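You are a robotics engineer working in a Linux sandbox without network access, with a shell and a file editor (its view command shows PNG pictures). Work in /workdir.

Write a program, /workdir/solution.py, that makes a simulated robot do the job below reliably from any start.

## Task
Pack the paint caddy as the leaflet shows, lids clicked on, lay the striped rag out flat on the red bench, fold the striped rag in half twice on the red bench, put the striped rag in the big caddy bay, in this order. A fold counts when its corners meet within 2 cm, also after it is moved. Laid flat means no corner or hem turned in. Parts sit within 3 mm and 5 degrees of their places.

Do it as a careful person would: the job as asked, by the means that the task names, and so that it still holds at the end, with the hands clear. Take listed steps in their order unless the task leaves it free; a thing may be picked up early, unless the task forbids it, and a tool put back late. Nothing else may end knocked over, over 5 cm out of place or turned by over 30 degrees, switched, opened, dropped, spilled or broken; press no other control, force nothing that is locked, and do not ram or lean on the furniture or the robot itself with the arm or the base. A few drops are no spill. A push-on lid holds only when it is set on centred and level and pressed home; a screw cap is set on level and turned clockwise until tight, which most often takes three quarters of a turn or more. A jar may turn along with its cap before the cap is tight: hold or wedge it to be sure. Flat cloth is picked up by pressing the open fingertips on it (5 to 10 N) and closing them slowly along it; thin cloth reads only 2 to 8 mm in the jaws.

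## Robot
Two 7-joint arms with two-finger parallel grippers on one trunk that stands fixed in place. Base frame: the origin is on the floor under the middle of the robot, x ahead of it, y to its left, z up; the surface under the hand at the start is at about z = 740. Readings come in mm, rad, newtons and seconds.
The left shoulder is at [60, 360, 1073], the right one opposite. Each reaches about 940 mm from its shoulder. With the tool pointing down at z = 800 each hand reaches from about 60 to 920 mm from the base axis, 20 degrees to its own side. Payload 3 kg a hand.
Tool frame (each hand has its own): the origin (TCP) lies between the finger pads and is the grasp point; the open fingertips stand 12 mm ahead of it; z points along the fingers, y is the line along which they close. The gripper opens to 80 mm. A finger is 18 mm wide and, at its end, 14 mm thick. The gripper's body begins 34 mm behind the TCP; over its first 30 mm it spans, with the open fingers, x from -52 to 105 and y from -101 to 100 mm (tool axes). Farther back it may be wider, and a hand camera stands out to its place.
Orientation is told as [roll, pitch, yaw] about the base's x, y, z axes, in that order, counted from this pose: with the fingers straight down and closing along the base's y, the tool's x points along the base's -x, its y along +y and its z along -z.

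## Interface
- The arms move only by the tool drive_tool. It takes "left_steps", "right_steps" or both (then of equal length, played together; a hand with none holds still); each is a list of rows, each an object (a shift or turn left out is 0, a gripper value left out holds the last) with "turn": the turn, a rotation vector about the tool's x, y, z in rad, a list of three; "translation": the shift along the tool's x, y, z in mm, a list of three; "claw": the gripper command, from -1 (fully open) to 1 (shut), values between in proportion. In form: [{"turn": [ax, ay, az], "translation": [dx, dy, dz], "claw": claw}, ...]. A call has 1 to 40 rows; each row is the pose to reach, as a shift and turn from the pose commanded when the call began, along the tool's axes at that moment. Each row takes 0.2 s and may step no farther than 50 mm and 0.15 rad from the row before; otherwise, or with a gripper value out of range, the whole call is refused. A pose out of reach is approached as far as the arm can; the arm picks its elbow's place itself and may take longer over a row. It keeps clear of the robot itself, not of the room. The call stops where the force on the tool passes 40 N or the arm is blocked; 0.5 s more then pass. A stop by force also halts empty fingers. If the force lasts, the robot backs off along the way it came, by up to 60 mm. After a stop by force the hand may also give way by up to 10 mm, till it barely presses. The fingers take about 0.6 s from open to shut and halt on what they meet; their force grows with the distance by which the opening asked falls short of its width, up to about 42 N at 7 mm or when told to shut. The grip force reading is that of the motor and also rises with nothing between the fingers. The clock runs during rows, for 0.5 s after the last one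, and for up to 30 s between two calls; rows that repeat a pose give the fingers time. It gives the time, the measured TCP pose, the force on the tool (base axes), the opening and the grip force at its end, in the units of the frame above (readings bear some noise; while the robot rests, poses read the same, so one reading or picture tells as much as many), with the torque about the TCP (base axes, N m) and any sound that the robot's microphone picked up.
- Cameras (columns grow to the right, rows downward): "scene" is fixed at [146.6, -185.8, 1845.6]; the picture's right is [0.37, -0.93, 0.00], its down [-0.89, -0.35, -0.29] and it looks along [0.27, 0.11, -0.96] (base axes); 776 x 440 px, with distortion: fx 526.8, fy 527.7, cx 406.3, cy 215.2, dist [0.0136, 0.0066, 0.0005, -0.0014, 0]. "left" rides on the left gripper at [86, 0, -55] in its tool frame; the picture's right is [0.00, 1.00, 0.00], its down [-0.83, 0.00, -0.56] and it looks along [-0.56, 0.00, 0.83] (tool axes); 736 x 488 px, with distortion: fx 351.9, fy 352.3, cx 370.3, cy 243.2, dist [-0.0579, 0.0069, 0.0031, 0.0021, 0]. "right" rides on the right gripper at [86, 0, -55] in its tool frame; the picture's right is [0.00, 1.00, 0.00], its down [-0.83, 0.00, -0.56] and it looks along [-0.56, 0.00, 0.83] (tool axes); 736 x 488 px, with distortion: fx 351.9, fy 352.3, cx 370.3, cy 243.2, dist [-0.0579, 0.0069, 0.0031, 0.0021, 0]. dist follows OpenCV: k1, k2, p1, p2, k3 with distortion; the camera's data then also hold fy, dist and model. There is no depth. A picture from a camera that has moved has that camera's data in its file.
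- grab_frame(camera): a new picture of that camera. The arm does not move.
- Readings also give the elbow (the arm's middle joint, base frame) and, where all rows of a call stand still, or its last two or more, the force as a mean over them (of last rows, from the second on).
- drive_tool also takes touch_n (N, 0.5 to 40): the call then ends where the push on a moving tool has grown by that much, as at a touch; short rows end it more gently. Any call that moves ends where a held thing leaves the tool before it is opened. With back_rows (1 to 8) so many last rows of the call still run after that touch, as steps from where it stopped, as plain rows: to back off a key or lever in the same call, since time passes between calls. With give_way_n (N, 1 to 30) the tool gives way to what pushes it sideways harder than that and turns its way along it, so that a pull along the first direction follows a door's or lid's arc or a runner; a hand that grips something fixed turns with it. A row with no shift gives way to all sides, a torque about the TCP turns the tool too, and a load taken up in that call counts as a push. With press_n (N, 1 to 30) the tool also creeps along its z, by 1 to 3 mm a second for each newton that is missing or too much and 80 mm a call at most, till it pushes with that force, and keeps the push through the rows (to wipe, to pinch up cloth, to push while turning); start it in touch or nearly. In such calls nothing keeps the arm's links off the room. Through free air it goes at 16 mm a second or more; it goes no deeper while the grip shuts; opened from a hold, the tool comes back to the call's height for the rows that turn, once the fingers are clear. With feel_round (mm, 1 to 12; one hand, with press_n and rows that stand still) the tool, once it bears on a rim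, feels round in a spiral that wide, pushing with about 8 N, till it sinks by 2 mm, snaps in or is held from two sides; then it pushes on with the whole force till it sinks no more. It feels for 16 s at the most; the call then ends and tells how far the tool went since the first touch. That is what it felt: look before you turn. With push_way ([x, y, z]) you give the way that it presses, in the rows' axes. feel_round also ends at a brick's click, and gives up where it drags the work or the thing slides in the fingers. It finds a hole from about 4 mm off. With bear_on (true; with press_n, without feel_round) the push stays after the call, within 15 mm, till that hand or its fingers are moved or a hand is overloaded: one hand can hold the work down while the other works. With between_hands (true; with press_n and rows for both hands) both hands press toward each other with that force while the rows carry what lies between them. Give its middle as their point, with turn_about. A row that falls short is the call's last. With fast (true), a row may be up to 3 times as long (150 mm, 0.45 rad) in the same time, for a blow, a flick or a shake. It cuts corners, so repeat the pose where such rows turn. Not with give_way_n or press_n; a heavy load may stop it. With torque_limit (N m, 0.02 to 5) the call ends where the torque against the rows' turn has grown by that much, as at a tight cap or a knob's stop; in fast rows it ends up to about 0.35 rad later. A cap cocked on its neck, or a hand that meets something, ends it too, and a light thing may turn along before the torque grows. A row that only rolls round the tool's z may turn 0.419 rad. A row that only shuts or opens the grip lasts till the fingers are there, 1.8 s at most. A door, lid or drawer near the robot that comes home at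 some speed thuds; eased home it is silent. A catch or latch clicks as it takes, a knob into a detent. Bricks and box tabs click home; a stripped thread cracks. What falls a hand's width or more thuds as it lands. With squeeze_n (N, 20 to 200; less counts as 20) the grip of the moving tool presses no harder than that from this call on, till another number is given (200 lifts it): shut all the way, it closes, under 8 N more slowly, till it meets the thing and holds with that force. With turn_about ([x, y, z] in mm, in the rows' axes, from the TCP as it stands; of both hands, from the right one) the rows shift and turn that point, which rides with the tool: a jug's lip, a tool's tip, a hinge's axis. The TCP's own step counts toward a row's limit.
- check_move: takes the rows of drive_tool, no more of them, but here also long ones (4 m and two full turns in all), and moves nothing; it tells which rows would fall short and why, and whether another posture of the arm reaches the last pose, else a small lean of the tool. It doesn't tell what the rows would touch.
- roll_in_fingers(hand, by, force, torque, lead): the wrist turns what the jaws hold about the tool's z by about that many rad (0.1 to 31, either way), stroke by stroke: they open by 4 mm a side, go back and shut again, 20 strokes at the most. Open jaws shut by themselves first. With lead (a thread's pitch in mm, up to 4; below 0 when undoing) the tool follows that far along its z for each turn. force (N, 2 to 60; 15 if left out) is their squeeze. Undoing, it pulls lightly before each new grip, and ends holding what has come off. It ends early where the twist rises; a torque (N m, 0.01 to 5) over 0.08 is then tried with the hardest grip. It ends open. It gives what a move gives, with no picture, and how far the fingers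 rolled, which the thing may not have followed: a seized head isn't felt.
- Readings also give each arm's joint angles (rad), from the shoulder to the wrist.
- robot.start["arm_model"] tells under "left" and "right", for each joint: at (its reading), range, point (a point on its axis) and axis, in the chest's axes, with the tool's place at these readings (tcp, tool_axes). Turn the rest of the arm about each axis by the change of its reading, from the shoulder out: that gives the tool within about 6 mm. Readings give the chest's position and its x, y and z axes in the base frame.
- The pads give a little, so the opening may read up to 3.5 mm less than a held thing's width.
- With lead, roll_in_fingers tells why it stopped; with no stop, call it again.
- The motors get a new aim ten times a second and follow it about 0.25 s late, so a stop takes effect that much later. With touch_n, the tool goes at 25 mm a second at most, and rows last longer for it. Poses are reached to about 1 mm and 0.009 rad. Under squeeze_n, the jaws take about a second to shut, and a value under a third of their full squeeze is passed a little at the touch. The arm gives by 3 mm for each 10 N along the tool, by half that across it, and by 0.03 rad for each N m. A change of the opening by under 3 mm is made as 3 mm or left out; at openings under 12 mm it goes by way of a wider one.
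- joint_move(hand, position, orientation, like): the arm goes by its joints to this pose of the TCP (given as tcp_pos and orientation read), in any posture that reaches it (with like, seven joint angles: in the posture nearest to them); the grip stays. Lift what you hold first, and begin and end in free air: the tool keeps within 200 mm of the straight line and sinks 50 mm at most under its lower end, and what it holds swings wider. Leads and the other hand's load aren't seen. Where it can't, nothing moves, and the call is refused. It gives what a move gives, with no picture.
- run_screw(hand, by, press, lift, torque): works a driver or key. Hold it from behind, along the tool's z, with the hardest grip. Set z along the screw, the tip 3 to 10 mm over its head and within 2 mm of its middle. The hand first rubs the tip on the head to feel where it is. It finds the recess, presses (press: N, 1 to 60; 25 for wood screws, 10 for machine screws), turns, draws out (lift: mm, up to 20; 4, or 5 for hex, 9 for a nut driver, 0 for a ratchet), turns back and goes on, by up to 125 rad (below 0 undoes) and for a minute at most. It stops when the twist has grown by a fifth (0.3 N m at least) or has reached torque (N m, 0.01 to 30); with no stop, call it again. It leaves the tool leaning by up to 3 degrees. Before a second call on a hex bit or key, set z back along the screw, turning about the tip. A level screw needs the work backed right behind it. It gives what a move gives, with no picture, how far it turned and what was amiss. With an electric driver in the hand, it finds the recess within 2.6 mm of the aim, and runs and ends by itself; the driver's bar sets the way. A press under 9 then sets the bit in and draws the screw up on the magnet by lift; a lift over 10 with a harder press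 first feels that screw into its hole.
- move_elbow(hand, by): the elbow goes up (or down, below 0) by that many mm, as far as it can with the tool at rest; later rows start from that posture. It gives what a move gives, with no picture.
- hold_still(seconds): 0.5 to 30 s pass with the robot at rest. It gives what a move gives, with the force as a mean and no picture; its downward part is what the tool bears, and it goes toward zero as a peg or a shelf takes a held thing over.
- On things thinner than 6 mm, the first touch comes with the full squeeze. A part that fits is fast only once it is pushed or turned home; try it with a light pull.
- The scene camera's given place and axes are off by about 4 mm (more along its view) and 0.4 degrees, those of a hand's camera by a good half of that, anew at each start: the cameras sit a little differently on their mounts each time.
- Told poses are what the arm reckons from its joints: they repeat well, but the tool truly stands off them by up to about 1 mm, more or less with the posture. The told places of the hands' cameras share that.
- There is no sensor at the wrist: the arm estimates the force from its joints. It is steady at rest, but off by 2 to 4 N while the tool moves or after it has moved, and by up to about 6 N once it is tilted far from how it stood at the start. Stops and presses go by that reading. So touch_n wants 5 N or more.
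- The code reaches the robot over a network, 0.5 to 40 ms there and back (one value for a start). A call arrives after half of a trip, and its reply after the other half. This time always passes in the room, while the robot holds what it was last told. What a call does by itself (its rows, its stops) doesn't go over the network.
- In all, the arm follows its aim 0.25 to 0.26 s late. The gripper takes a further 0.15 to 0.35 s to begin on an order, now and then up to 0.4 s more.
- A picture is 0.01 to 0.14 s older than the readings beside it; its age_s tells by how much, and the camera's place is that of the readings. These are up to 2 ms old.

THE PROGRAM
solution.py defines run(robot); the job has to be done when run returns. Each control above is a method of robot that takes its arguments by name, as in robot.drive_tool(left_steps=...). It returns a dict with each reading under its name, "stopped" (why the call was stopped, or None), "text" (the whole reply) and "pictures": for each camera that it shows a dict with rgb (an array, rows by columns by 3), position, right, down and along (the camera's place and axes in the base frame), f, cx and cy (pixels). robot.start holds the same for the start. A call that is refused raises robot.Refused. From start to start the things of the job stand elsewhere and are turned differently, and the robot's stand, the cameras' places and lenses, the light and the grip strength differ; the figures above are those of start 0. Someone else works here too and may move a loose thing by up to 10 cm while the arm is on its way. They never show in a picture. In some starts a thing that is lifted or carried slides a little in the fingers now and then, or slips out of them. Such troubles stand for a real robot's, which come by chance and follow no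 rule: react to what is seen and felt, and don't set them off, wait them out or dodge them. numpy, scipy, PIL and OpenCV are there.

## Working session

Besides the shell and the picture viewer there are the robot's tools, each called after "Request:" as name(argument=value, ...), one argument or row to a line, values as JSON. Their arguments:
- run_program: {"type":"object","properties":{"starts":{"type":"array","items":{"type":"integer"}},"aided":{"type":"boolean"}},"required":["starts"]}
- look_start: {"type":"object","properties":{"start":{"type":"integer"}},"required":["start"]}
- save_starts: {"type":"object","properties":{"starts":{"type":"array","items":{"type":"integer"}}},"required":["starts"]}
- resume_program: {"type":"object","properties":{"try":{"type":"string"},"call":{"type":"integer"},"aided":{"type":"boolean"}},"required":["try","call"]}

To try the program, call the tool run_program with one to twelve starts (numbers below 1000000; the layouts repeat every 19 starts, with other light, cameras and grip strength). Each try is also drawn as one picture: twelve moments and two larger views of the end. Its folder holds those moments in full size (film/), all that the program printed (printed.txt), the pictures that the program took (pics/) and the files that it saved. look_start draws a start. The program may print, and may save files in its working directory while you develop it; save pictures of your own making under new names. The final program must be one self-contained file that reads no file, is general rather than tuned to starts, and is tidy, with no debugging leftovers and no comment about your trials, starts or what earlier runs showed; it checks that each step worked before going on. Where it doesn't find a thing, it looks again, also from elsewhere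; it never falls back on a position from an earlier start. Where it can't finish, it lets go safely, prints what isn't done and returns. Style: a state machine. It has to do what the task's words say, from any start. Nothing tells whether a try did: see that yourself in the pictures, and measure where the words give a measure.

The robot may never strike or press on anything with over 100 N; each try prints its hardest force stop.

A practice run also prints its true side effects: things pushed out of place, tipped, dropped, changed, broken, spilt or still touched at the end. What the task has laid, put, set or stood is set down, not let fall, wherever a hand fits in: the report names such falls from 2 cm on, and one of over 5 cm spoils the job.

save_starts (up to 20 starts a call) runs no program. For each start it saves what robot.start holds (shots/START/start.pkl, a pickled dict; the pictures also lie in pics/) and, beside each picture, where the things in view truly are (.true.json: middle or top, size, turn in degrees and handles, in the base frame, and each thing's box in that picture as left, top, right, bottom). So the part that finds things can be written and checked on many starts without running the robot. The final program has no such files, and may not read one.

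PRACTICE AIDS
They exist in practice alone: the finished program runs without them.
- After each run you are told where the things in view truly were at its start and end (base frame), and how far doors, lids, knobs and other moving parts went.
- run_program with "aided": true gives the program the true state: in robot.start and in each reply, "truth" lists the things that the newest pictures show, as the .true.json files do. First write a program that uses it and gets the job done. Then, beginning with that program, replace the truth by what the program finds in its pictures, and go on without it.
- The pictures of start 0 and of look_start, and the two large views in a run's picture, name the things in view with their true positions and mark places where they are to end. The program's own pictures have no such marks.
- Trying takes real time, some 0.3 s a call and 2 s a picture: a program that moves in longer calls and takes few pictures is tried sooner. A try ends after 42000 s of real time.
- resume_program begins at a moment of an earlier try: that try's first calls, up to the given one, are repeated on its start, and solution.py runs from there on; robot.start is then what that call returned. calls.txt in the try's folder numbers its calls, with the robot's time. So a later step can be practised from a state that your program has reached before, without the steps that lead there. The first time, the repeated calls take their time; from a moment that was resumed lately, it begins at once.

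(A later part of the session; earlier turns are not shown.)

```bash
cd /workdir; cat parts/20_sight.py
```

```text
# ---------------------------------------------------------------- pictures

BENCH_Z = 740.0
UNKNOWN, BENCH, RED, WOOD, WHITE, ORANGE, YELLOW, BLUE, GREEN, HIDDEN = range(10)
PAINTS = {"green": GREEN, "blue": BLUE, "yellow": YELLOW, "orange": ORANGE}
BENCH_COLOUR = np.array([1.575, 1.0, 0.91])
CAMERA_PLACE = np.array([86.0, 0.0, -55.0])
CAMERA_AXES = np.array([[0, 1, 0], [-0.8266, 0, -0.5628], [-0.5628, 0, 0.8266]])


def votes(good, bad=-1.0):
    """Score for each class of pixel: 1 for the good ones, 0 where nothing can be seen."""
    table = np.full(HIDDEN + 1, bad, np.float32)
    table[list(good)] = 1.0
    table[HIDDEN] = 0.0
    return table


def white_balance(rgb):
    """Gains that take a camera's colour cast out, from a picture that shows mostly the bench."""
    colours = cv2.blur(np.asarray(rgb, np.float32) / 255, (5, 5))
    hue, saturation, _ = cv2.split(cv2.cvtColor(colours, cv2.COLOR_RGB2HSV))
    reddish = ((hue > 335) | (hue < 18)) & (saturation > 0.25)
    if reddish.mean() < 0.1:
        return np.ones(3)
    gains = BENCH_COLOUR / np.median(colours[reddish], axis=0)
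    return np.clip(gains / gains[1], 0.8, 1.25)


class View:
    """A picture of a hand's camera with its geometry, each pixel classed by its colour."""

    def __init__(self, picture, opening, mount, gains):
        self.smooth = cv2.GaussianBlur((np.asarray(picture["rgb"]) * gains / 255).astype(np.float32), (0, 0), 0.8)
        u, _, vt = np.linalg.svd(np.array([picture[k] for k in ("right", "down", "along")], float))
        self.told = np.array(picture["position"], float), u @ vt
        self.lens = np.array([[picture["f"], 0, picture["cx"]],
                              [0, picture.get("fy", picture["f"]), picture["cy"]], [0, 0, 1.0]])
        self.distortion = np.array(picture.get("dist", np.zeros(5)), float)
        self.remount(mount)
        self.classes = self._classify()
        self._hide_fingers(opening)

    def remount(self, mount):
        """Correct the told pose by a shift and a turn of the camera on its mount."""
        place, axes = self.told
        self.place = place + mount[:3] @ axes
        self.axes = turned(mount[3:]) @ axes

    def _classify(self):
        hue, saturation, value = cv2.split(cv2.cvtColor(self.smooth, cv2.COLOR_RGB2HSV))
        hue = (hue + 60) % 360 - 60
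        reddish = (hue > -25) & (hue < 15) & (saturation > 0.2)
        bench_hue, bench_saturation = 9.0, 0.43
        if reddish.mean() > 0.08:
            bench_hue, bench_saturation = np.median(hue[reddish]), np.median(saturation[reddish])
        warm = np.clip(bench_hue + 5.5, 12.5, 17.0)
        classes = np.full(hue.shape, UNKNOWN, np.uint8)
        classes[(hue > -25) & (hue <= warm + 3)] = BENCH
        classes[(hue > -25) & (hue <= warm) & (saturation > min(bench_saturation + 0.1, 0.56))] = RED
        classes[(hue > 26) & (hue < 62)] = WOOD
        classes[(hue > warm) & (hue < 29) & (saturation > 0.4)] = ORANGE
        classes[(hue > 38) & (hue < 68) & (saturation > np.clip(0.47 - 0.012 * (hue - 42), 0.33, 1))] = YELLOW
        classes[saturation < 0.2] = WHITE
        classes[(hue >= 68) & (hue < 170) & (saturation > 0.13)] = GREEN
        classes[(hue > 190) & (hue < 245) & (saturation > 0.2)] = BLUE
        classes[value < 0.09] = UNKNOWN
        return classes

    def _hide_fingers(self, opening):
        pad = [(-2, 14), (16, 14), (16, -10), (-2, -10)]
        shank = [(3, -8), (16, 14), (29, -34), (29, -45), (8, -45)]
        for side in (-1, 1):
            for outline in (pad, shank):
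                points = np.array([(x, side * (opening / 2 + y), z) for y, z in outline for x in (-12, 12)])
                pixels = self._pixels((points - CAMERA_PLACE) @ CAMERA_AXES.T)
                hull = cv2.convexHull(pixels.round().astype(np.int32))
                cv2.fillConvexPoly(self.classes, hull, HIDDEN)
                cv2.polylines(self.classes, [hull], True, HIDDEN, 10)

    def hide(self, points):
        """Leave out of account the part of the picture that these points span."""
        cv2.fillConvexPoly(self.classes, cv2.convexHull(self.project(points).round().astype(np.int32)), HIDDEN)

    def _pixels(self, local):
        depth = np.maximum(local[..., 2], np.linalg.norm(local[..., :2], axis=-1) / 3 + 1e-6)
        x, y = local[..., 0] / depth, local[..., 1] / depth
        k1, k2, p1, p2, k3 = self.distortion
        r2 = x * x + y * y
        gain = 1 + r2 * (k1 + r2 * (k2 + r2 * k3))
        bent = np.stack([x * gain + 2 * p1 * x * y + p2 * (r2 + 2 * x * x),
                         y * gain + 2 * p2 * x * y + p1 * (r2 + 2 * y * y)], -1)
        return bent * np.diag(self.lens)[:2] + self.lens[:2, 2]

    def project(self, points):
        return self._pixels((np.asarray(points, float) - self.place) @ self.axes.T)

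    def rays(self, pixels):
        pixels = np.asarray(pixels, float).reshape(-1, 1, 2)
        flat = cv2.undistortPoints(pixels, self.lens, self.distortion).reshape(-1, 2)
        return np.column_stack([flat, np.ones(len(flat))]) @ self.axes

    def onto(self, pixels, z):
        """Where the rays of these pixels pass the height z."""
        rays = self.rays(pixels)
        return self.place + rays * ((z - self.place[2]) / rays[:, 2])[:, None]

    def classes_at(self, points):
        column, row = np.moveaxis(self.project(points).round().astype(int), -1, 0)
        rows, columns = self.classes.shape
        inside = (column >= 0) & (column < columns) & (row >= 0) & (row < rows)
        found = self.classes[row.clip(0, rows - 1), column.clip(0, columns - 1)]
        return np.where(inside, found, HIDDEN).astype(np.uint8)

    def colours_at(self, points):
        """Colours at a two-dimensional array of points."""
        return cv2.remap(self.smooth, self.project(points).astype(np.float32), None, cv2.INTER_LINEAR)

    def edges_near(self, points, normals, reach):
        """The sharpest change of colour along the normal of each point, and whether there is one."""
        offsets = np.linspace(-reach, reach, 25)
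        lines = points[:, None] + normals[:, None] * offsets[:, None]
        colours = np.log(self.colours_at(lines) + 0.03)
        slope = np.linalg.norm(ndimage.gaussian_filter1d(colours, 1.2, axis=1, order=1, mode="nearest"), axis=2)
        peak = slope.argmax(axis=1).clip(1, len(offsets) - 2)
        before, top, after = (slope[np.arange(len(points)), peak + k] for k in (-1, 0, 1))
        found = (self.classes_at(lines) != HIDDEN).all(axis=1) & (peak > 2) & (peak < len(offsets) - 3)
        found &= top / (offsets[1] - offsets[0]) > 0.05
        fine = peak + 0.5 * (after - before) / np.maximum(2 * top - before - after, 1e-6)
        return points + normals * np.interp(fine, np.arange(len(offsets)), offsets)[:, None], found


class Grid:
    """Square cells over the bench; the first index runs along x, the second along y."""

    def __init__(self, middle, reach, cell):
        self.cell = cell
        self.half = int(math.ceil(reach / cell))
        self.origin = np.asarray(middle, float)[:2] - self.half * cell
        self.xy = self.origin + cell * np.moveaxis(np.indices((2 * self.half + 1,) * 2), 0, -1)

    def level(self, z):
        return np.dstack([self.xy, np.full(self.xy.shape[:2], float(z))])

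    def read(self, cells, xy):
        index = np.round((np.asarray(xy)[..., :2] - self.origin) / self.cell).astype(int)
        index = index.clip(0, 2 * self.half)
        return cells[index[..., 0], index[..., 1]]


def placed(pose, points):
    """Points of a thing's own frame in the base frame, for its pose (x, y, yaw)."""
    points = np.array(points, float)
    cos, sin = heading(pose[2])
    points[..., :2] = points[..., :2] @ np.array([[cos, sin], [-sin, cos]]) + pose[:2]
    return points


def within(pose, points):
    """Points of the base frame in the frame of a thing at this pose (x, y, yaw)."""
    points = np.array(points, float)
    points[..., :2] -= pose[:2]
    return placed(np.array([0.0, 0.0, -pose[2]]), points)


def patch(x0, x1, y0, y1, nx, ny):
    return np.array([(x, y) for x in np.linspace(x0, x1, nx) for y in np.linspace(y0, y1, ny)])


def border(half_x, half_y, count):
    return np.vstack([patch(-half_x, half_x, -half_y, half_y, *n) for n in ((count, 2), (2, count))])


def match_pattern(views, pattern, z, middle, reach, yaws, cell):
    """Best pose (x, y, yaw) of a flat pattern of (points, votes, weight), and its score up to 1."""
    margin = int(max(np.linalg.norm(points, axis=1).max() for points, _, _ in pattern) / cell) + 2
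    grid = Grid(middle, reach + margin * cell, cell)
    seen = np.array([view.classes_at(grid.level(z)) for view in views])
    shown = np.maximum((seen != HIDDEN).sum(axis=0), 1).astype(np.float32)
    size = len(shown) - 2 * margin
    whole = sum(weight for _, _, weight in pattern)
    layers = [table[seen].sum(axis=0) / shown * (weight / whole / len(points)) for points, table, weight in pattern]
    best = None, -1e9
    for yaw in yaws:
        total = np.zeros((size, size), np.float32)
        for (points, _, _), layer in zip(pattern, layers):
            for i, j in np.round(placed(np.array([0, 0, yaw]), points) / cell).astype(int) + margin:
                total += layer[i:i + size, j:j + size]
        total = cv2.GaussianBlur(total, (0, 0), 0.7)
        i, j = np.unravel_index(total.argmax(), total.shape)
        if total[i, j] > best[1]:
            best = np.array([*grid.xy[i + margin, j + margin], yaw]), float(total[i, j])
    return best


def find_pattern(views, pattern, z, middle, reach):
    """Search for a flat pattern at any turn, first coarsely, then finely."""
    pose, _ = match_pattern(views, pattern, z, middle, reach, np.radians(np.arange(-180, 180, 4)), 4.0)
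    return match_pattern(views, pattern, z, pose, 8, pose[2] + np.radians(np.arange(-4, 4.1, 0.5)), 1.0)


def climb(score, start, steps, rounds):
    """Maximise a score by pattern search, halving the steps each round."""
    best, top = np.array(start, float), score(np.array(start, float))
    steps = np.array(steps, float)
    for _ in range(rounds):
        for _ in range(12):
            before = top
            for step in steps:
                for trial in (best + step, best - step):
                    value = score(trial)
                    if value > top:
                        best, top = trial, value
                        break
            if top == before:
                break
        steps /= 2
    return best, top


# ---------------------------------------------------------------- caddy and brush
# The caddy's frame: x runs along the holes toward the orange one, y toward the big bay.

CADDY_HALF = np.array([142.0, 167.0])
CADDY_TOP, CADDY_FLOOR, SLOT_FLOOR = BENCH_Z + 36, BENCH_Z + 6, BENCH_Z + 20
HOLES = {"green": (-102.0, -75.0), "blue": (-34.0, -75.0), "yellow": (34.0, -75.0), "orange": (102.0, -75.0)}
SLOT_MIDDLE = np.array([0.0, -138.0])
BAY_MIDDLE, BAY_HALF = np.array([0.0, 69.0]), np.array([136.0, 92.0])
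NOT_WOOD = votes((BENCH, RED, WHITE, BLUE, UNKNOWN))
CADDY_PATTERN = [(patch(x - 19, x + 19, -42, -32, 5, 2), votes([PAINTS[paint]]), 1.0)
                 for paint, (x, _) in HOLES.items()]
CADDY_PATTERN += [(border(139, 164, 12), votes([WOOD]), 3.0), (border(147, 172, 12), NOT_WOOD, 1.5),
                  (patch(-68, 68, -40, -28, 3, 2), votes([WOOD]), 1.0)]

# The brush's frame: x runs toward the bristles.
BRUSH_THICK = 16.0
BRUSH_SIDE = np.array([(-104, 7.0), (-70, 9.7), (-18, 6.8), (25, 18.5), (104, 19.0)])


def along_brush(x0, x1, count, offset):
    xs = np.linspace(x0, x1, count)
    ys = np.interp(xs, *BRUSH_SIDE.T) + offset
    return np.vstack([np.column_stack([xs, ys]), np.column_stack([xs, -ys])])


BRUSH_PATTERN = [(along_brush(-100, 22, 16, -3), votes([RED]), 3.0),
                 (along_brush(-100, 10, 10, 6), votes((BENCH, WOOD, WHITE, UNKNOWN)), 1.0),
                 (patch(28, 55, -16, 16, 4, 4), votes([WHITE]), 2.0),
                 (patch(62, 98, -16, 16, 4, 4), votes((WOOD, YELLOW)), 2.0),
                 (along_brush(28, 56, 3, 4), votes((BENCH, RED, WOOD, ORANGE, UNKNOWN)), 0.5)]


def edge_line(start, end, z, gap):
    """Rows of (x, y, z, normal x, normal y) along a straight edge."""
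    start, end = np.array(start, float), np.array(end, float)
    count = max(int(norm(end - start) / gap), 1)
    along = unit(end - start)
    return [(*(start + (end - start) * (k + 0.5) / count), z, along[1], -along[0]) for k in range(count)]


def edge_box(x0, x1, y0, y1, z, gap):
    corners = [(x0, y0), (x1, y0), (x1, y1), (x0, y1)]
    return [row for k in range(4) for row in edge_line(corners[k - 1], corners[k], z, gap)]


def caddy_edges():
    rows = edge_box(-142, 142, -167, 167, CADDY_TOP, 9) + edge_box(-136, 136, -23, 161, CADDY_TOP, 12)
    rows += edge_box(-136, 136, -161, -115, CADDY_TOP, 12)
    for x, y in HOLES.values():
        rows += edge_box(x - 22, x + 22, -44.5, -29.5, CADDY_TOP, 5)
        rows += [(*((x, y) + 27.2 * heading(a)), CADDY_TOP, *heading(a)) for a in np.arange(24) * math.pi / 12]
    return np.array(rows)


def brush_edges():
    """Edges of the brush, their heights counted from its middle."""
    rows = edge_line((25, -15), (25, 15), 6.5, 2.5) + edge_line((58, -15), (58, 15), 8.0, 2.5)
    for side in (np.array([1, 1]), np.array([1, -1])):
        for start, end in zip(BRUSH_SIDE, BRUSH_SIDE[1:]):
            rows += edge_line(start * side, end * side, 5.0, 6)
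    return np.array(rows)


CADDY_EDGES, BRUSH_EDGES = caddy_edges(), brush_edges()


def trace_edges(view, pose, edges, reach, blockers=()):
    """The model's edge points that show in a picture, and the pixels where they show."""
    normals = placed(np.array([0, 0, pose[2]]), np.column_stack([edges[:, 3:], np.zeros(len(edges))]))
    points, usable = view.edges_near(placed(pose, edges[:, :3]), normals, reach)
    for thing in blockers:
        usable &= ~thing.covers(view.place, points - view.place, 4.0)
    return edges[usable], view.project(points[usable])


def edge_errors(view, pose, edges, pixels):
    if not len(edges):
        return np.zeros(0)
    seen = within(pose, view.onto(pixels, edges[:, 2]))
    return ((seen[:, :2] - edges[:, :2]) * edges[:, 3:]).sum(axis=1)


def fit_edges(view, pose, edges, blockers=()):
    """Refine a pose (x, y, yaw) on edges; also tells how many points bear it out along x and y."""
    start = pose
    for reach in (3.5, 2.5):
        found, pixels = trace_edges(view, pose, edges, reach, blockers)
        pose = least_squares(
            lambda p: np.concatenate([edge_errors(view, p, found, pixels), (p - start) * (0.1, 0.1, 10)]),
            pose, loss="soft_l1" if reach > 3 else "cauchy", f_scale=0.4, x_scale=(1, 1, 0.01)).x
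    agreeing = found[abs(edge_errors(view, pose, found, pixels)) < 0.8]
    return pose, (agreeing[:, 3:] ** 2).sum(axis=0), len(agreeing) / max(len(found), 1)


def calibrate(views, pose, depth):
    """How a camera truly sits on its mount, and the caddy's pose, from several views of the caddy.

    The search begins with the camera shifted by a depth along its view.
    """
    def errors(values):
        parts = [values[3:6] / 4, values[6:] / 0.01]
        for view, (found, pixels) in zip(views, traces):
            view.remount(values[3:])
            parts.append(edge_errors(view, values[:3], found, pixels))
        return np.concatenate(parts)

    values = np.array([*pose, 0, 0, depth, 0, 0, 0])
    for view in views:
        view.remount(values[3:])
    yaws = pose[2] + np.radians(np.arange(-2, 2.1, 0.5))
    guesses = [match_pattern([view], CADDY_PATTERN, CADDY_TOP, pose, 14, yaws, 1.0)[0] for view in views]
    guesses = [fit_edges(view, guess, CADDY_EDGES)[0] for view, guess in zip(views, guesses)]
    for reach, loss in ((3.5, "soft_l1"), (3.5, "soft_l1"), (3.0, "cauchy"), (2.5, "cauchy")):
        traces = [trace_edges(view, guess, CADDY_EDGES, reach) for view, guess in zip(views, guesses)]
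        values = least_squares(errors, values, loss=loss, f_scale=0.4,
                               x_scale=(1, 1, 0.01, 1, 1, 1, 0.005, 0.005, 0.005)).x
        left = errors(values)[6:]
        guesses = [values[:3]] * len(views)
    return values[3:], values[:3], float(np.mean(abs(left) < 0.8)) if len(left) > 200 else 0.0


# ---------------------------------------------------------------- pots and lids

SIZES = {"pot": (26.0, 62.0), "lid": (29.0, 15.0)}
POT_BAND = (-19.0, 16.5)
GLARED = {GREEN: [WHITE], BLUE: [WHITE], YELLOW: [WHITE, WOOD], ORANGE: [WHITE, UNKNOWN]}
TINTED = {GREEN: [], BLUE: [], YELLOW: [WOOD, UNKNOWN], ORANGE: [WOOD, UNKNOWN]}
BLANK, PAINTED, GLOSSY, PLAIN, RING = range(5)


class Thing:
    """A pot, lid or brush: its middle, and its axes as columns (z is up when it stands)."""

    def __init__(self, kind, paint, middle, axes=np.eye(3)):
        self.kind, self.paint = kind, paint
        self.middle, self.axes = np.array(middle, float), axes

    @property
    def name(self):
        return self.kind, self.paint

    @property
    def tilt(self):
        return math.acos(np.clip(self.axes[2, 2], -1, 1))

    def moved(self, shift, turn=np.zeros(3)):
        return Thing(self.kind, self.paint, self.middle + shift, turned(turn) @ self.axes)

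    def carried(self, place, axes):
        """The thing, given in a tool's frame, in the base frame."""
        return Thing(self.kind, self.paint, place + axes @ self.middle, axes @ self.axes)

    def held(self, place, axes):
        """The thing in the frame of a tool at this pose."""
        return self.carried(-axes.T @ place, axes.T)

    def _pierce(self, eye, rays, radius):
        """Heights along the axis at which rays enter and leave a tube, and which of them meet it."""
        eye, rays = (eye - self.middle) @ self.axes, rays @ self.axes
        a = rays[:, 0] ** 2 + rays[:, 1] ** 2 + 1e-9
        b = rays[:, :2] @ eye[:2]
        room = b * b - a * (eye[:2] @ eye[:2] - radius ** 2)
        root = np.sqrt(np.maximum(room, 0))
        return eye[2] + rays[:, 2] * (-b - root) / a, eye[2] + rays[:, 2] * (-b + root) / a, room > 0

    def covers(self, eye, rays, grown=0.0):
        radius, height = SIZES[self.kind]
        enter, leave, met = self._pierce(eye, rays, radius + grown)
        half = height / 2 + grown
        return met & (np.minimum(enter, leave) < half) & (np.maximum(enter, leave) > -half)

    def render(self, eye, rays):
        """What each ray should show: a painted side, a glossy top, plain white, or the ring just around."""
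        radius, height = SIZES[self.kind]
        parts = np.where(self.covers(eye, rays, 3.0), RING, BLANK)
        body = self.covers(eye, rays)
        enter = self._pierce(eye, rays, radius)[0]
        parts[body] = PAINTED
        if self.kind == "lid":
            parts[body & (abs(enter) > height / 2)] = GLOSSY
            return parts
        parts[body & (enter > POT_BAND[1])] = PLAIN
        parts[body & (enter < POT_BAND[0])] = BLANK
        enter, leave, met = self._pierce(eye, rays, radius - 2.5)
        mouth = met & (enter > height / 2) & (leave < height / 2)
        parts[mouth] = np.where(leave[mouth] < height / 2 - 7, GLOSSY, BLANK)
        return parts

    def contours(self, eye):
        """Points of its edges as seen from this place, and the edges' directions, in its own frame."""
        radius, height = SIZES[self.kind]
        eye = (eye - self.middle) @ self.axes
        facing, span = bearing(eye), math.acos(min(radius / norm(eye[:2]), 1.0))
        far, near = np.arange(span, 2 * math.pi - span, 0.1), np.arange(0.15 - span, span - 0.15, 0.1)
        if self.kind == "pot":
            arcs = [(radius, height / 2, far), (radius - 2, height / 2, near)]
            arcs += [(radius, z, near) for z in POT_BAND]
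        else:
            arcs = [(radius - 0.5, height / 2, far), (radius, -height / 2, near)]
        rows = [(*(r * heading(facing + a)), z, *heading(facing + a + math.pi / 2), 0)
                for r, z, angles in arcs for a in angles]
        rows += [(*(radius * heading(facing + a)), z, 0, 0, 1) for a in (-span, span) if span > 0.5
                 for z in np.arange(max(2 - height / 2, POT_BAND[0]), height / 2 - 1, 2.5)]
        return np.array(rows)[:, :3], np.array(rows)[:, 3:]

    def snapped(self, view, freedoms, above=-np.inf):
        """The pose that these (shift, turn) freedoms give on a picture's edges, and the share that agree."""
        freedoms = np.array(freedoms)

        def posed(amounts):
            return self.moved(*np.split(amounts @ freedoms, 2))

        def errors(amounts):
            thing = posed(amounts)
            gaps = ((thing.middle + local @ thing.axes.T - seen) * normals).sum(axis=1)
            return np.concatenate([gaps[found], 0.3 * amounts])

        amounts = np.zeros(len(freedoms))
        for reach, loss in ((4.5, "soft_l1"), (3.0, "cauchy"), (2.0, "cauchy")):
            thing = posed(amounts)
            local, tangents = thing.contours(view.place)
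            points = thing.middle + local @ thing.axes.T
            normals = np.cross(tangents @ thing.axes.T, points - view.place)
            normals /= np.linalg.norm(normals, axis=1)[:, None]
            seen, found = view.edges_near(points, normals, reach)
            shown = (view.classes_at(points) != HIDDEN) & (points[:, 2] > above)
            found &= shown
            amounts = least_squares(errors, amounts, loss=loss, f_scale=0.4).x
        agreeing = np.sum(abs(errors(amounts)[:found.sum()]) < 0.8)
        return posed(amounts), agreeing / max(shown.sum(), 20)

    def outline(self):
        """Points over its top and rims, to keep clear of."""
        if self.kind == "brush":
            local = [(x, y, BRUSH_THICK / 2) for x, y in along_brush(-104, 104, 18, 0)]
        else:
            radius, height = SIZES[self.kind]
            local = [(*(r * heading(a)), z) for a in np.arange(20) * math.pi / 10
                     for r, z in ((radius, height / 2), (radius / 2, height / 2), (radius, 0), (radius, -height / 2))]
        return self.middle + np.array(local) @ self.axes.T


class Likeness:
    """Compares a pot or lid at trial poses with the pixels around a place in some pictures."""

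    def __init__(self, views, thing, reach, grain):
        self.paint = PAINTS[thing.paint]
        self.table = np.stack([np.zeros(HIDDEN + 1), votes([self.paint]), votes([self.paint]), votes([WHITE]),
                               -0.5 * votes([self.paint], 0.0)])
        self.table[GLOSSY, GLARED[self.paint]] = -0.1
        self.table[PLAIN, TINTED[self.paint]] = 0.5
        self.table[PAINTED, WOOD] = 0.0 if self.paint == YELLOW else -1.0
        self.samples = []
        for view in views:
            sight = unit(thing.middle - view.place)
            across = unit(np.cross(sight, view.axes[1]))
            offsets = Grid((0, 0), reach, grain).xy.reshape(-1, 2)
            offsets = offsets[np.linalg.norm(offsets, axis=1) <= reach]
            points = thing.middle + offsets @ np.array([across, np.cross(sight, across)])
            self.samples.append((view.place, points - view.place, view.classes_at(points)))

    def score(self, thing):
        return sum(self.table[thing.render(eye, rays), seen].sum() for eye, rays, seen in self.samples)

    def fit(self, thing, steps, rounds):
        """The best pose that steps of (shift, turn) lead to, and its score."""
        change, score = climb(lambda c: self.score(thing.moved(c[:3], c[3:])), np.zeros(6), steps, rounds)
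        return thing.moved(change[:3], change[3:]), score

    def mouth_end_on(self, pot):
        """The pot, turned end for end if paint shows in its base or its mouth is all white."""
        def paint_in_mouth(thing):
            seen = np.concatenate([seen[thing.render(eye, rays) == GLOSSY] for eye, rays, seen in self.samples])
            return np.sum(seen == self.paint) - 0.25 * np.sum(seen == WHITE)

        other = pot.moved(np.zeros(3), math.pi * pot.axes[:, 1])
        return other if paint_in_mouth(other) > paint_in_mouth(pot) + 25 else pot

    def quality(self, thing):
        """From 0 to 1: how surely the pictures show this thing at this pose."""
        parts = np.concatenate([thing.render(eye, rays) for eye, rays, _ in self.samples])
        seen = np.concatenate([seen for _, _, seen in self.samples])
        around = np.concatenate([thing.covers(eye, rays, 9.0) & ~thing.covers(eye, rays, 4.0)
                                 for eye, rays, _ in self.samples])

        def share(where, wanted):
            shown = seen[where & (seen != HIDDEN)]
            return float(np.isin(shown, wanted).mean()) if len(shown) > 0.45 * where.sum() else 0.0

        coloured = (parts == PAINTED) | (parts == GLOSSY)
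        sure = share(coloured, self.paint)
        glared = share(parts == GLOSSY, GLARED[self.paint]) * np.sum(parts == GLOSSY) / max(coloured.sum(), 1)
        quality = sure + min(0.6 * glared, 4 * sure) - max(share(around, self.paint) - 0.25, 0.0)
        rim = share(parts == PLAIN, [WHITE] + TINTED[self.paint])
        return min(quality, 0.4 + rim) if thing.kind == "pot" else quality


def shifts(step, *directions):
    return [np.concatenate([step * np.asarray(d, float), np.zeros(3)]) for d in directions]


def turns(step, *directions):
    return [np.concatenate([np.zeros(3), step * np.asarray(d, float)]) for d in directions]


LEVEL = np.eye(3)[:2]


def paint_spots(view, paint, z, middle, reach):
    """Places at the height z where a picture shows a blob of this paint, the likeliest first."""
    grid = Grid(middle, reach + 60, 4.0)
    seen = view.classes_at(grid.level(z))
    mask = (seen == PAINTS[paint]).astype(np.float32)
    blob = cv2.GaussianBlur(mask, (0, 0), 4) - cv2.GaussianBlur(mask, (0, 0), 12)
    ground = cv2.GaussianBlur(np.isin(seen, (BENCH, RED, WOOD)).astype(np.float32), (0, 0), 12)
    peaks = (blob > 0.22) & (blob == ndimage.maximum_filter(blob, 9)) & (ground > 0.15)
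    peaks &= np.linalg.norm(grid.xy - middle[:2], axis=2) < reach
    return grid.xy[peaks][np.argsort(-(blob + 0.5 * ground)[peaks])][:5]
```

```bash
cd /workdir; cat parts/10_motion.py parts/30_cell.py
```

```text
import contextlib
import enum
import itertools
import math

import cv2
import numpy as np
from scipy import ndimage
from scipy.optimize import least_squares
from scipy.spatial.transform import Rotation

HANDS = ("left", "right")
OTHER = {"left": "right", "right": "left"}
SIDE = {"left": 1.0, "right": -1.0}
UP = np.array([0.0, 0.0, 1.0])
FINGERS_DOWN = np.diag([-1.0, 1.0, -1.0])
TIP = 12.0
JAW = 80.0
SHOULDER = {hand: np.array([60.0, 360.0 * SIDE[hand], 1073.0]) for hand in HANDS}
WRIST_NEAR, WRIST_FAR, LEAST_BEND = 235.0, 700.0, -0.5
HAND_HULL = np.array([(x, side * y, z) for x, y, z in (
    (0, 36, TIP), (0, 56, -15), (-52, 101, -34), (0, 101, -34), (40, 101, -34), (108, 30, -34), (-85, 30, -100),
    (85, 30, -100), (-85, 85, -100), (0, 85, -100), (85, 85, -100), (-85, 85, -150), (85, 85, -150), (-85, 85, -200),
    (85, 85, -200), (-85, 85, -250), (85, 85, -250)) for side in (-1, 1)])


class Setback(Exception):
    """A step did not work as it should."""


def attitude(yaw=0.0, pitch=0.0, roll=0.0):
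    """Tool axes (as columns) for an orientation in the robot's convention."""
    return Rotation.from_euler("xyz", [roll, pitch, yaw]).as_matrix() @ FINGERS_DOWN


def turned(vector):
    return Rotation.from_rotvec(vector).as_matrix()


def turn_between(a, b):
    """Rotation vector, in the axes of a, that takes the axes a to the axes b."""
    return Rotation.from_matrix(a.T @ b).as_rotvec()


def wrap(angle, period=2 * math.pi):
    return (angle + period / 2) % period - period / 2


def heading(angle):
    return np.array([math.cos(angle), math.sin(angle)])


def bearing(vector):
    return math.atan2(vector[1], vector[0])


def norm(vector):
    return float(np.linalg.norm(vector))


def unit(vector):
    return np.asarray(vector, float) / max(norm(vector), 1e-9)


def at(xy, z):
    return np.array([xy[0], xy[1], z], float)


def wrist_from_shoulder(hand, place, axes):
    """How far the wrist lies from the shoulder along the tool and across it, with the tool at this pose."""
    arm = np.asarray(place, float) - 207 * axes[:, 2] - SHOULDER[hand]
    along = arm @ axes[:, 2]
    return along, np.sqrt(np.maximum((arm * arm).sum(axis=-1) - along ** 2, 0)) - 88


def stretch(hand, place, axes=FINGERS_DOWN):
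    return np.hypot(*wrist_from_shoulder(hand, place, axes))


def wrist_bend(hand, place, axes):
    """About what the arm's sixth joint reads with the tool at this pose."""
    along, across = wrist_from_shoulder(hand, place, axes)
    span = np.maximum(np.hypot(along, across), 1)
    return np.arctan2(across, along) - np.arccos(np.minimum((47620 + span ** 2) / (785.6 * span), 1)) - 0.212


def angles(hand, place, axes):
    """Yaw, pitch and roll of a pose, the yaw wound as the wrist can take it, and the wrist's twist."""
    roll, pitch, yaw = Rotation.from_matrix(axes @ FINGERS_DOWN).as_euler("xyz")
    outward = bearing(place - 207 * axes[:, 2] - SHOULDER[hand])
    twist = wrap(SIDE[hand] * (yaw - outward) + 0.785)
    return np.array([outward + SIDE[hand] * (twist - 0.785), pitch, roll]), twist


def in_reach(hand, place, axes, spare=0.0):
    return (WRIST_NEAR <= stretch(hand, place, axes) <= WRIST_FAR - spare
            and abs(angles(hand, place, axes)[1]) < 2.7)


def clearance(place, axes, opening, points):
    """How far the hand at this pose stays from points that stand on the bench."""
    x, y, z = ((points - place) @ axes).T
    y, half = abs(y), opening / 2
    parts = [(-10, 10, half, half + 16, TIP), (-11, 11, half, half + 28, -15),
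             (-52, 40, -1e3, 101, -34), (40, 108, -1e3, 30, -34), (-85, 85, -1e3, 85, -100)]
    return min(np.max([x0 - x, x - x1, y0 - y, y - y1, 2 * (z - front)], axis=0).min()
               for x0, x1, y0, y1, front in parts)


def lowest_of_hand(place, axes, opening):
    corners = [(x, y * side, z) for side in (-1, 1) for x, y, z in (
        (-9, opening / 2 + 14, TIP), (9, opening / 2 + 14, TIP), (-52, 101, -34), (40, 101, -34), (105, 30, -34))]
    return float((place + np.array(corners) @ axes.T)[:, 2].min())


class Arms:
    """Moves the hands through poses given in the base frame."""

    def __init__(self, robot):
        self.robot = robot
        self.reading = robot.start
        self.aim = {hand: self.pose(hand) for hand in HANDS}
        self.heard = ""
        self.stuck = set()
        self.tolerance = 6.0

    def pose(self, hand):
        roll, pitch, yaw = self.reading[hand + "_orientation"]
        return np.array(self.reading[hand + "_tcp_pos"], float), attitude(yaw, pitch, roll)

    def place(self, hand):
        return self.pose(hand)[0]

    def width(self, hand):
        return float(self.reading[hand + "_gripper_width"])

    def force(self, hand):
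        return np.array(self.reading[hand + "_contact_force"], float)

    def is_cramped(self, hand):
        joints = self.reading[hand + "_joint angles"]
        return hand in self.stuck or abs(joints[2]) > 1.0 or abs(joints[4]) > 1.4 or joints[5] < 0.1

    def _steps(self, hand, poses):
        origin, axes = self.aim[hand]
        steps = []
        for place, facing, opening in poses:
            step = {"translation": (axes.T @ (place - origin)).tolist(), "turn": turn_between(axes, facing).tolist()}
            if opening is not None:
                step["claw"] = float(np.clip(1 - 2 * opening / JAW, -1, 1))
            steps.append(step)
        return steps

    def allows(self, hand, route):
        steps = self._steps(hand, [(place, axes, None) for place, axes in route])
        return "short" not in self.robot.check_move(**{hand + "_steps": steps})["text"]

    def play(self, rows, **options):
        """Play rows of (place, axes, opening or None) for each hand; true if a wanted touch ended them."""
        for first in range(0, len(next(iter(rows.values()))), 40):
            part = {hand: poses[first:first + 40] for hand, poses in rows.items()}
            steps = {hand + "_steps": self._steps(hand, poses) for hand, poses in part.items()}
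            self.reading = self.robot.drive_tool(**steps, **options)
            stopped, text = self.reading["stopped"], self.reading["text"]
            self.heard += "".join(line for line in text.splitlines() if line.startswith("heard"))
            missed = 0.0
            for hand, poses in part.items():
                (place, facing, _), (here, axes) = poses[-1], self.pose(hand)
                off = max(norm(here - place), 125 * norm(turn_between(axes, facing)))
                self.aim[hand] = (here, axes) if stopped or off > 5 or "press_n" in options else (place, facing)
                missed = max(missed, off)
            if stopped and "touch_n" in options and "the force on the tool" in stopped:
                return True
            if stopped:
                raise Setback(f"the move was stopped ({stopped})")
            if "out of reach" in text and missed > self.tolerance:
                self.stuck |= {hand for hand in part if f"{hand} hand out of reach" in text}
                raise Setback("a hand fell short of its aim")
        return False

    def unwind(self, hand, place, axes):
        """Go to a pose in free air by the joints, ending with the elbow up."""
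        (yaw, pitch, roll), twist = angles(hand, place, axes)
        like = [-SIDE[hand] * bearing(place - SHOULDER[hand]), -0.1, 0.0, 2.2, 0.0, 1.0 + pitch, twist - 0.785]
        self.reading = self.robot.joint_move(hand=hand, position=place.tolist(), like=[float(q) for q in like],
                                             orientation=[float(roll), float(pitch), float(wrap(yaw))])
        self.aim[hand] = self.pose(hand)
        self.stuck.discard(hand)

    def route(self, hand, place, axes, height):
        """Poses that lead up to a height, across, round the shoulder if need be, and down to a pose."""
        start, facing = self.aim[hand]
        first, last = at(start, max(start[2], height)), at(place, max(place[2], height))
        before, after = angles(hand, first, facing)[0], angles(hand, last, axes)[0]
        route = [(first, facing)]
        for share in np.arange(1, 6) / 6:
            via, turn = first + share * (last - first), attitude(*(before + share * (after - before)))
            while stretch(hand, via, turn) < WRIST_NEAR + 10:
                via = via + 5 * unit(at(via - SHOULDER[hand], 0))
            route.append((via, turn))
        return route + [(last, axes), (np.asarray(place, float), axes)]

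    def travel(self, routes, speed=240.0, spin=0.7, opening=None, **options):
        """Take hands along routes of (place, axes) together, easing in and out."""
        legs = {}
        for hand, route in routes.items():
            poses = [self.aim[hand]] + [(np.asarray(p, float), a) for p, a in route]
            times = [max(norm(b[0] - a[0]) / speed, norm(turn_between(a[1], b[1])) / spin, 1e-6)
                     for a, b in zip(poses, poses[1:])]
            legs[hand] = poses, np.concatenate([[0.0], np.cumsum(times)])
        needed = max(times[-1] for _, times in legs.values()) / 0.2
        count = 1
        while True:
            index = np.arange(count)
            pace = np.minimum(1.0, (np.minimum(index, index[::-1]) + 1) * 0.4)
            if pace.sum() >= needed:
                break
            count += 1
        rows = {}
        for hand, (poses, times) in legs.items():
            rows[hand] = []
            gap = opening.get(hand) if isinstance(opening, dict) else opening
            for t in np.cumsum(pace) / pace.sum() * times[-1]:
                k = int(np.clip(np.searchsorted(times, t) - 1, 0, len(poses) - 2))
                share = (t - times[k]) / (times[k + 1] - times[k])
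                (p, a), (q, b) = poses[k], poses[k + 1]
                rows[hand].append((p + share * (q - p), a @ turned(share * turn_between(a, b)), gap))
        return self.play(rows, **options)

    def move(self, hand, place, axes=None, **options):
        return self.travel({hand: [(place, self.aim[hand][1] if axes is None else axes)]}, **options)

    def jaws(self, hands, openings, **options):
        """Step the fingers through these openings with the hands at rest."""
        return self.play({hand: [(*self.aim[hand], gap) for gap in openings] for hand in hands}, **options)


# ---------------------------------------------------------------- the workplace

class State(enum.Enum):
    SURVEY = enum.auto()
    CHOOSE = enum.auto()
    SEARCH = enum.auto()
    NUDGE = enum.auto()
    PICK = enum.auto()
    SET_DOWN = enum.auto()
    SEAT_POT = enum.auto()
    FIT_LID = enum.auto()
    LAY_BRUSH = enum.auto()
    TRIM_BRUSH = enum.auto()
    CHECK_CADDY = enum.auto()
    READ_RAG = enum.auto()
    HANG_RAG = enum.auto()
    SPAN_RAG = enum.auto()
    SPREAD_RAG = enum.auto()
    SMOOTH_RAG = enum.auto()
    DRAW_RAG = enum.auto()
    FOLD_ONCE = enum.auto()
    FOLD_TWICE = enum.auto()
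    UNCURL_RAG = enum.auto()
    TURN_RAG = enum.auto()
    STOW_RAG = enum.auto()
    CENTRE_RAG = enum.auto()
    CHECK_BAY = enum.auto()
    RECOVER = enum.auto()
    GIVE_UP = enum.auto()
    DONE = enum.auto()


BENCH_HALF = np.array([350.0, 625.0])
BARE = (BENCH, RED)
NOT_BARE = votes(set(range(HIDDEN)) - set(BARE))
BENCH_PATTERN = [(border(*(BENCH_HALF + gap), 30), votes(BARE) if gap < 0 else NOT_BARE, 1.0) for gap in (-14, -4, 4, 14)]
# The leaflet's frame: the origin is the middle of its lower edge, and it leans back along x.
PAPER = votes((WHITE, WOOD))
LEAFLET_PATTERN = [(patch(4, 16, -204, 204, 2, 24), PAPER, 3.0), (patch(60, 180, -200, 200, 3, 10), PAPER, 2.0),
                   (patch(-14, -5, -204, 204, 2, 24), votes(BARE), 3.0),
                   (patch(4, 60, -218, 218, 5, 2), votes(BARE), 1.5)]
LEAFLET_SLOPE, LEAFLET_TOP = 1.9, BENCH_Z + 265
LEAFLET_POINTS = np.array([(x, y, min(BENCH_Z + 10 + LEAFLET_SLOPE * x, LEAFLET_TOP))
                           for x, y in patch(0, 195, -210, 210, 14, 22)])
CADDY_POINTS = np.array([at(xy, CADDY_TOP) for xy in np.vstack(
    [border(139, 164, 36), patch(-139, 139, -112, -26, 28, 7)])])
OVERVIEWS = [{"left": ((572, 150, 1180), (0, 0.75, 0)), "right": ((586, -380, 1184), (0, 0.8, 0))},
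             {"left": ((570, 360, 1180), (0, 0.4, 0)), "right": ((510, -220, 1180), (0, 0.4, 0))},
             {"left": ((668, 450, 1126), (-0.3, 0.55, 0)), "right": ((460, -80, 1150), (0.3, 0.6, 0))}]
PARKING = {"left": (np.array([400.0, 680.0, 1000.0]), attitude(0.5)),
           "right": (np.array([560.0, -400.0, 1070.0]), attitude(0.0, 0.35, 0.45))}


class Workplace:
    """The robot, and what it has found out about the bench and the things on it."""

    def __init__(self, robot):
        self.robot = robot
        self.arms = Arms(robot)
        self.mounts, self.gains, self.doubts = {}, {}, 0
        self.bench = self.caddy = self.leaflet = None
        self.things = {}
        self.packed = set()
        self.busy = []
        self.grid = Grid((620, 0), 760, 4.0)
        self.bare = np.zeros(self.grid.xy.shape[:2], bool)
        self.clutter = np.zeros((0, 3))

    def look(self, hand):
        picture = self.robot.grab_frame(camera=hand)["pictures"][hand]
        if hand not in self.gains:
            self.gains[hand] = white_balance(picture["rgb"])
        return View(picture, self.arms.width(hand), self.mounts.get(hand, np.zeros(6)), self.gains[hand])

    def look_at(self, hand, target, distance, axes):
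        """Point the hand's camera at a place from this distance and take a picture."""
        place = target - axes @ (CAMERA_PLACE + distance * CAMERA_AXES[2])
        outward = unit(at(place - SHOULDER[hand], 0))
        for _ in range(60):
            span = stretch(hand, place, axes)
            if WRIST_NEAR + 15 < span < WRIST_FAR - 10 and clearance(place, axes, JAW, self.obstacles()) > 25:
                break
            place = place + (8 * outward if span <= WRIST_NEAR + 15 else 3 * UP - 8 * outward)
        self.go(hand, place, axes, opening=JAW)
        return self.look(hand)

    def overview(self, number):
        """A picture from each hand, high above the bench; each number gives other points of view."""
        rounds, index = divmod(number, len(OVERVIEWS))
        aside = 25.0 * min(rounds, 1) * heading(math.pi + 1.2 * math.sin(2.4 * rounds))
        self.arms.travel({hand: self.way(hand, place + at(aside, 0), attitude(*turn))
                          for hand, (place, turn) in OVERVIEWS[index].items()}, opening=JAW)
        return [self.look(hand) for hand in HANDS]

    def goal(self, name):
        """A pot, a lid or the brush where the leaflet shows it."""
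        kind, paint = name
        spot, z = {"pot": (HOLES.get(paint), CADDY_FLOOR + 31), "lid": (HOLES.get(paint), CADDY_FLOOR + 60),
                   "brush": (SLOT_MIDDLE, SLOT_FLOOR + BRUSH_THICK / 2)}[kind]
        return Thing(kind, paint, at(placed(self.caddy, spot), z), turned(UP * self.caddy[2]))

    def ground(self, xy):
        """Height of what a thing at this place stands on."""
        local = within(self.caddy, xy[:2])
        if (abs(local) > CADDY_HALF).any():
            return BENCH_Z
        return CADDY_FLOOR if (abs(local - BAY_MIDDLE) < BAY_HALF).all() else CADDY_TOP

    def on_bench(self, points, margin):
        return (abs(within(self.bench, points)[..., :2]) < BENCH_HALF - margin).all(axis=-1)

    def beside_caddy(self, points):
        """Distance of points from the caddy's sides."""
        return np.linalg.norm(np.maximum(abs(within(self.caddy, points)[..., :2]) - CADDY_HALF, 0), axis=-1)

    def beside_leaflet(self, points):
        local = within(self.leaflet, points)[..., :2] - (100, 0)
        return np.linalg.norm(np.maximum(abs(local) - (100, 210), 0), axis=-1)

    def room(self, points):
        """Distance of points from the bench's edges, the caddy and the leaflet."""
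        inside = (BENCH_HALF - abs(within(self.bench, points)[..., :2])).min(axis=-1)
        return np.min([inside, self.beside_caddy(points), self.beside_leaflet(points)], axis=0)

    def above_furniture(self, points):
        """How well points in space keep clear of the caddy and the leaflet."""
        height = points[..., 2]
        before = (height - BENCH_Z - 10) / LEAFLET_SLOPE - within(self.leaflet, points)[..., 0]
        leaflet = np.max([self.beside_leaflet(points), before, height - LEAFLET_TOP], axis=0) - 11
        return np.minimum(leaflet, np.maximum(self.beside_caddy(points), 2 * (height - CADDY_TOP)))

    def obstacles(self, without=None):
        parts = [self.clutter, np.array([[0.0, 0.0, 0.0]])]
        parts += [thing.outline() for name, thing in self.things.items() if name != without]
        parts += [self.goal(name).outline() for name in self.packed if name != without]
        parts += [placed(pose, points) for pose, points in ((self.caddy, CADDY_POINTS), (self.leaflet, LEAFLET_POINTS))
                  if pose is not None]
        return np.vstack(parts)

    def lifted(self, place, axes, opening):
        """The lowest place above this one at which the hand is clear of everything."""
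        points = self.obstacles()
        while clearance(place, axes, opening, points) < 6:
            place = place + 2 * UP
        return place

    def way(self, hand, place, axes, load=None):
        """The lowest route on which the hand and its load pass over everything."""
        points = self.obstacles(load.name if load else None)
        start = self.arms.aim[hand][0]
        floor = BENCH_Z + 60 if norm((place - start)[:2]) > 15 else BENCH_Z
        for height in np.arange(max(min(start[2], place[2]), floor), BENCH_Z + 330, 10).tolist() + [BENCH_Z + 330]:
            route = self.arms.route(hand, place, axes, height)
            poses = [(p + share * (q - p), a @ turned(share * turn_between(a, b)))
                     for (p, a), (q, b) in zip(route, route[1:-1]) for share in (0.0, 0.25, 0.5, 0.75, 1.0)]
            if all(self._passes(*pose, points, load) for pose in poses):
                break
        return route

    @staticmethod
    def _passes(place, axes, points, load):
        points = points[(abs(points - place)[:, :2] < 230).all(axis=1) & (points[:, 2] > place[2] - 130)]
        if load is not None:
            shape = load.carried(place, axes).outline()
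            low, high = shape.min(axis=0) - (20, 20, 16), shape.max(axis=0) + (20, 20, 1e3)
            if low[2] < BENCH_Z + 10 or ((points > low) & (points < high)).all(axis=1).any():
                return False
        return not len(points) or min(clearance(place, axes, gap, points) for gap in (0, JAW)) > 24

    def go(self, hand, place, axes, load=None, opening=None):
        """Take a hand to a pose while the other one, unless it holds the rag, gets out of its way."""
        routes = {hand: self.way(hand, place, axes, load)}
        other = OTHER[hand]
        aside, facing = PARKING[other]
        aside = aside + (0, SIDE[other] * max(420 - SIDE[other] * (aside - place)[1], 0), 0)
        if other not in self.busy and norm(self.arms.aim[other][0] - aside) > 20:
            routes[other] = self.way(other, aside, facing)
        self.arms.travel(routes, opening={hand: opening})

    def find_furniture(self, views):
        """Find the bench, the caddy and the leaflet, and blank out the last two; true if all are known."""
        if self.bench is None:
            bench, score = match_pattern(views, BENCH_PATTERN, BENCH_Z, (650, 0), 300,
                                         np.radians(np.arange(-16, 16.1, 1)), 4.0)
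            if score < 0.2:
                return False
            self.bench = bench
        caddy, score = max((find_pattern([view], CADDY_PATTERN, CADDY_TOP, self.bench, 520) for view in views[1::2]),
                           key=lambda found: found[1])
        if score < 0.45:
            return False
        self.caddy = caddy
        for view in views:
            self.hide_caddy(view)
        if self.leaflet is None:
            leaflet, score = match_pattern(views, LEAFLET_PATTERN, BENCH_Z, self.bench, 520,
                                           self.bench[2] + np.radians(np.arange(-40, 40.1, 2)), 4.0)
            if score < 0.3 or not self.on_bench(placed(leaflet, (100, 0)), 60):
                return False
            self.leaflet = leaflet
        for view in views:
            self.hide_leaflet(view)
        return True

    def hide_caddy(self, view):
        view.hide(placed(self.caddy, [at(xy, z) for xy in border(*CADDY_HALF, 6) for z in (BENCH_Z, CADDY_TOP)]))

    def hide_leaflet(self, view):
        view.hide(placed(self.leaflet, np.vstack([LEAFLET_POINTS, np.minimum(LEAFLET_POINTS, BENCH_Z)])))

    def find_caddy_from_above(self):
        """Look down into the big bay and note where the caddy is; gives the picture."""
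        for distance in (330, 430):
            view = self.look_at("right", at(placed(self.caddy, BAY_MIDDLE + (50, 0)), CADDY_FLOOR), distance,
                                attitude(self.caddy[2], 0.5))
            pose, score = find_pattern([view], CADDY_PATTERN, CADDY_TOP, self.caddy, 130)
            if score > 0.3:
                self.caddy = fit_edges(view, pose, CADDY_EDGES)[0]
                return view
        raise Setback("the caddy is not to be seen")

    def calibrate_camera(self, hand):
        """Find how the hand's camera sits on its mount by looking at the caddy from several sides."""
        target = at(placed(self.caddy, (-20, -50 if hand == "right" else 20)), CADDY_TOP)
        outward = bearing(target - SHOULDER[hand])
        stands = {"right": ((0.8, 0.35, 330), (0.0, 0.0, 240), (-0.8, 0.35, 300)),
                  "left": ((0.6, 0.0, 400), (0.0, -0.2, 330), (-0.6, 0.0, 400))}[hand]
        views = [self.look_at(hand, target, distance + 25 * self.doubts, attitude(outward + yaw, pitch))
                 for yaw, pitch, distance in stands]
        mount, caddy, agreement = max((calibrate(views, self.caddy, depth) for depth in range(-12, 13, 6)),
                                      key=lambda fit: fit[2])
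        if agreement < (0.76 if hand == "right" else 0.58) - 0.08 * self.doubts or norm(mount[:3]) > 22:
            self.doubts += 1
            raise Setback(f"the {hand} camera's pictures of the caddy disagree")
        self.mounts[hand] = mount
        if hand == "right":
            self.caddy = caddy

    def confirm_caddy(self, view, load=None):
        """Refine the caddy's pose in a close picture; false if it is not where it was."""
        blockers = [self.goal(name) for name in self.packed] + ([load] if load else [])
        pose, support, agreement = fit_edges(view, self.caddy, CADDY_EDGES, [b for b in blockers if b.kind in SIZES])
        needed = (0, 21) if load and load.kind == "brush" else (8, 30)
        if (support < needed).any() or agreement < 0.55 or norm((pose - self.caddy)[:2]) > 6:
            return False
        if support[0] > 15:
            self.caddy = pose
        return True

    def map_bench(self, views):
        """Note where the bench is bare, and take whatever else lies on it for a heap of cloth."""
        cells = self.grid.level(BENCH_Z)
        seen = np.array([view.classes_at(cells) for view in views])
        usable = self.on_bench(cells, 8) & (self.beside_caddy(cells) > 6) & (self.beside_leaflet(cells) > 6)
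        self.bare = np.isin(seen, BARE).any(axis=0)
        for thing in self.things.values():
            index = np.round((thing.outline()[:, 1::-1] - self.grid.origin[::-1]) / self.grid.cell).astype(np.int32)
            under = cv2.fillConvexPoly(np.zeros(self.bare.shape, np.uint8), cv2.convexHull(index), 1)
            self.bare |= ndimage.binary_dilation(under, iterations=2)
        heap = ndimage.binary_opening(usable & ~self.bare & (seen != HIDDEN).any(axis=0), iterations=4)
        blobs, count = ndimage.label(heap)
        pale = ndimage.sum_labels((seen == WHITE).any(axis=0), blobs, np.arange(count + 1)) * self.grid.cell ** 2
        heap &= pale[blobs] > 4000
        depth = ndimage.distance_transform_edt(heap) * self.grid.cell
        self.clutter = np.dstack([self.grid.xy, BENCH_Z + np.minimum(8 + 1.6 * depth, 65)])[::2, ::2][heap[::2, ::2]]
        self.bare = usable & ~heap & (seen != HIDDEN).any(axis=0)

    def retreat(self):
        """Lift the free hands clear, and bring an arm that is stuck or cramped back to an easy posture."""
        arms = self.arms
        for hand in sorted(set(HANDS) - set(self.busy), key=lambda h: -arms.place(h)[2]):
            for outward in (0, 40):
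                place = arms.aim[hand][0]
                apart = at(place - arms.aim[OTHER[hand]][0], 0)
                clear = at(place + unit(apart) * np.clip(290 - norm(apart), 0, 50), max(place[2], BENCH_Z + 170))
                with contextlib.suppress(Setback):
                    if norm(clear - place) > 1:
                        arms.move(hand, clear + outward * unit(at(place - SHOULDER[hand], 0)))
                    break
        for hand in HANDS:
            if hand not in self.busy and arms.is_cramped(hand) and arms.place(hand)[2] > BENCH_Z + 75:
                with contextlib.suppress(self.robot.Refused):
                    arms.unwind(hand, *PARKING[hand])
```

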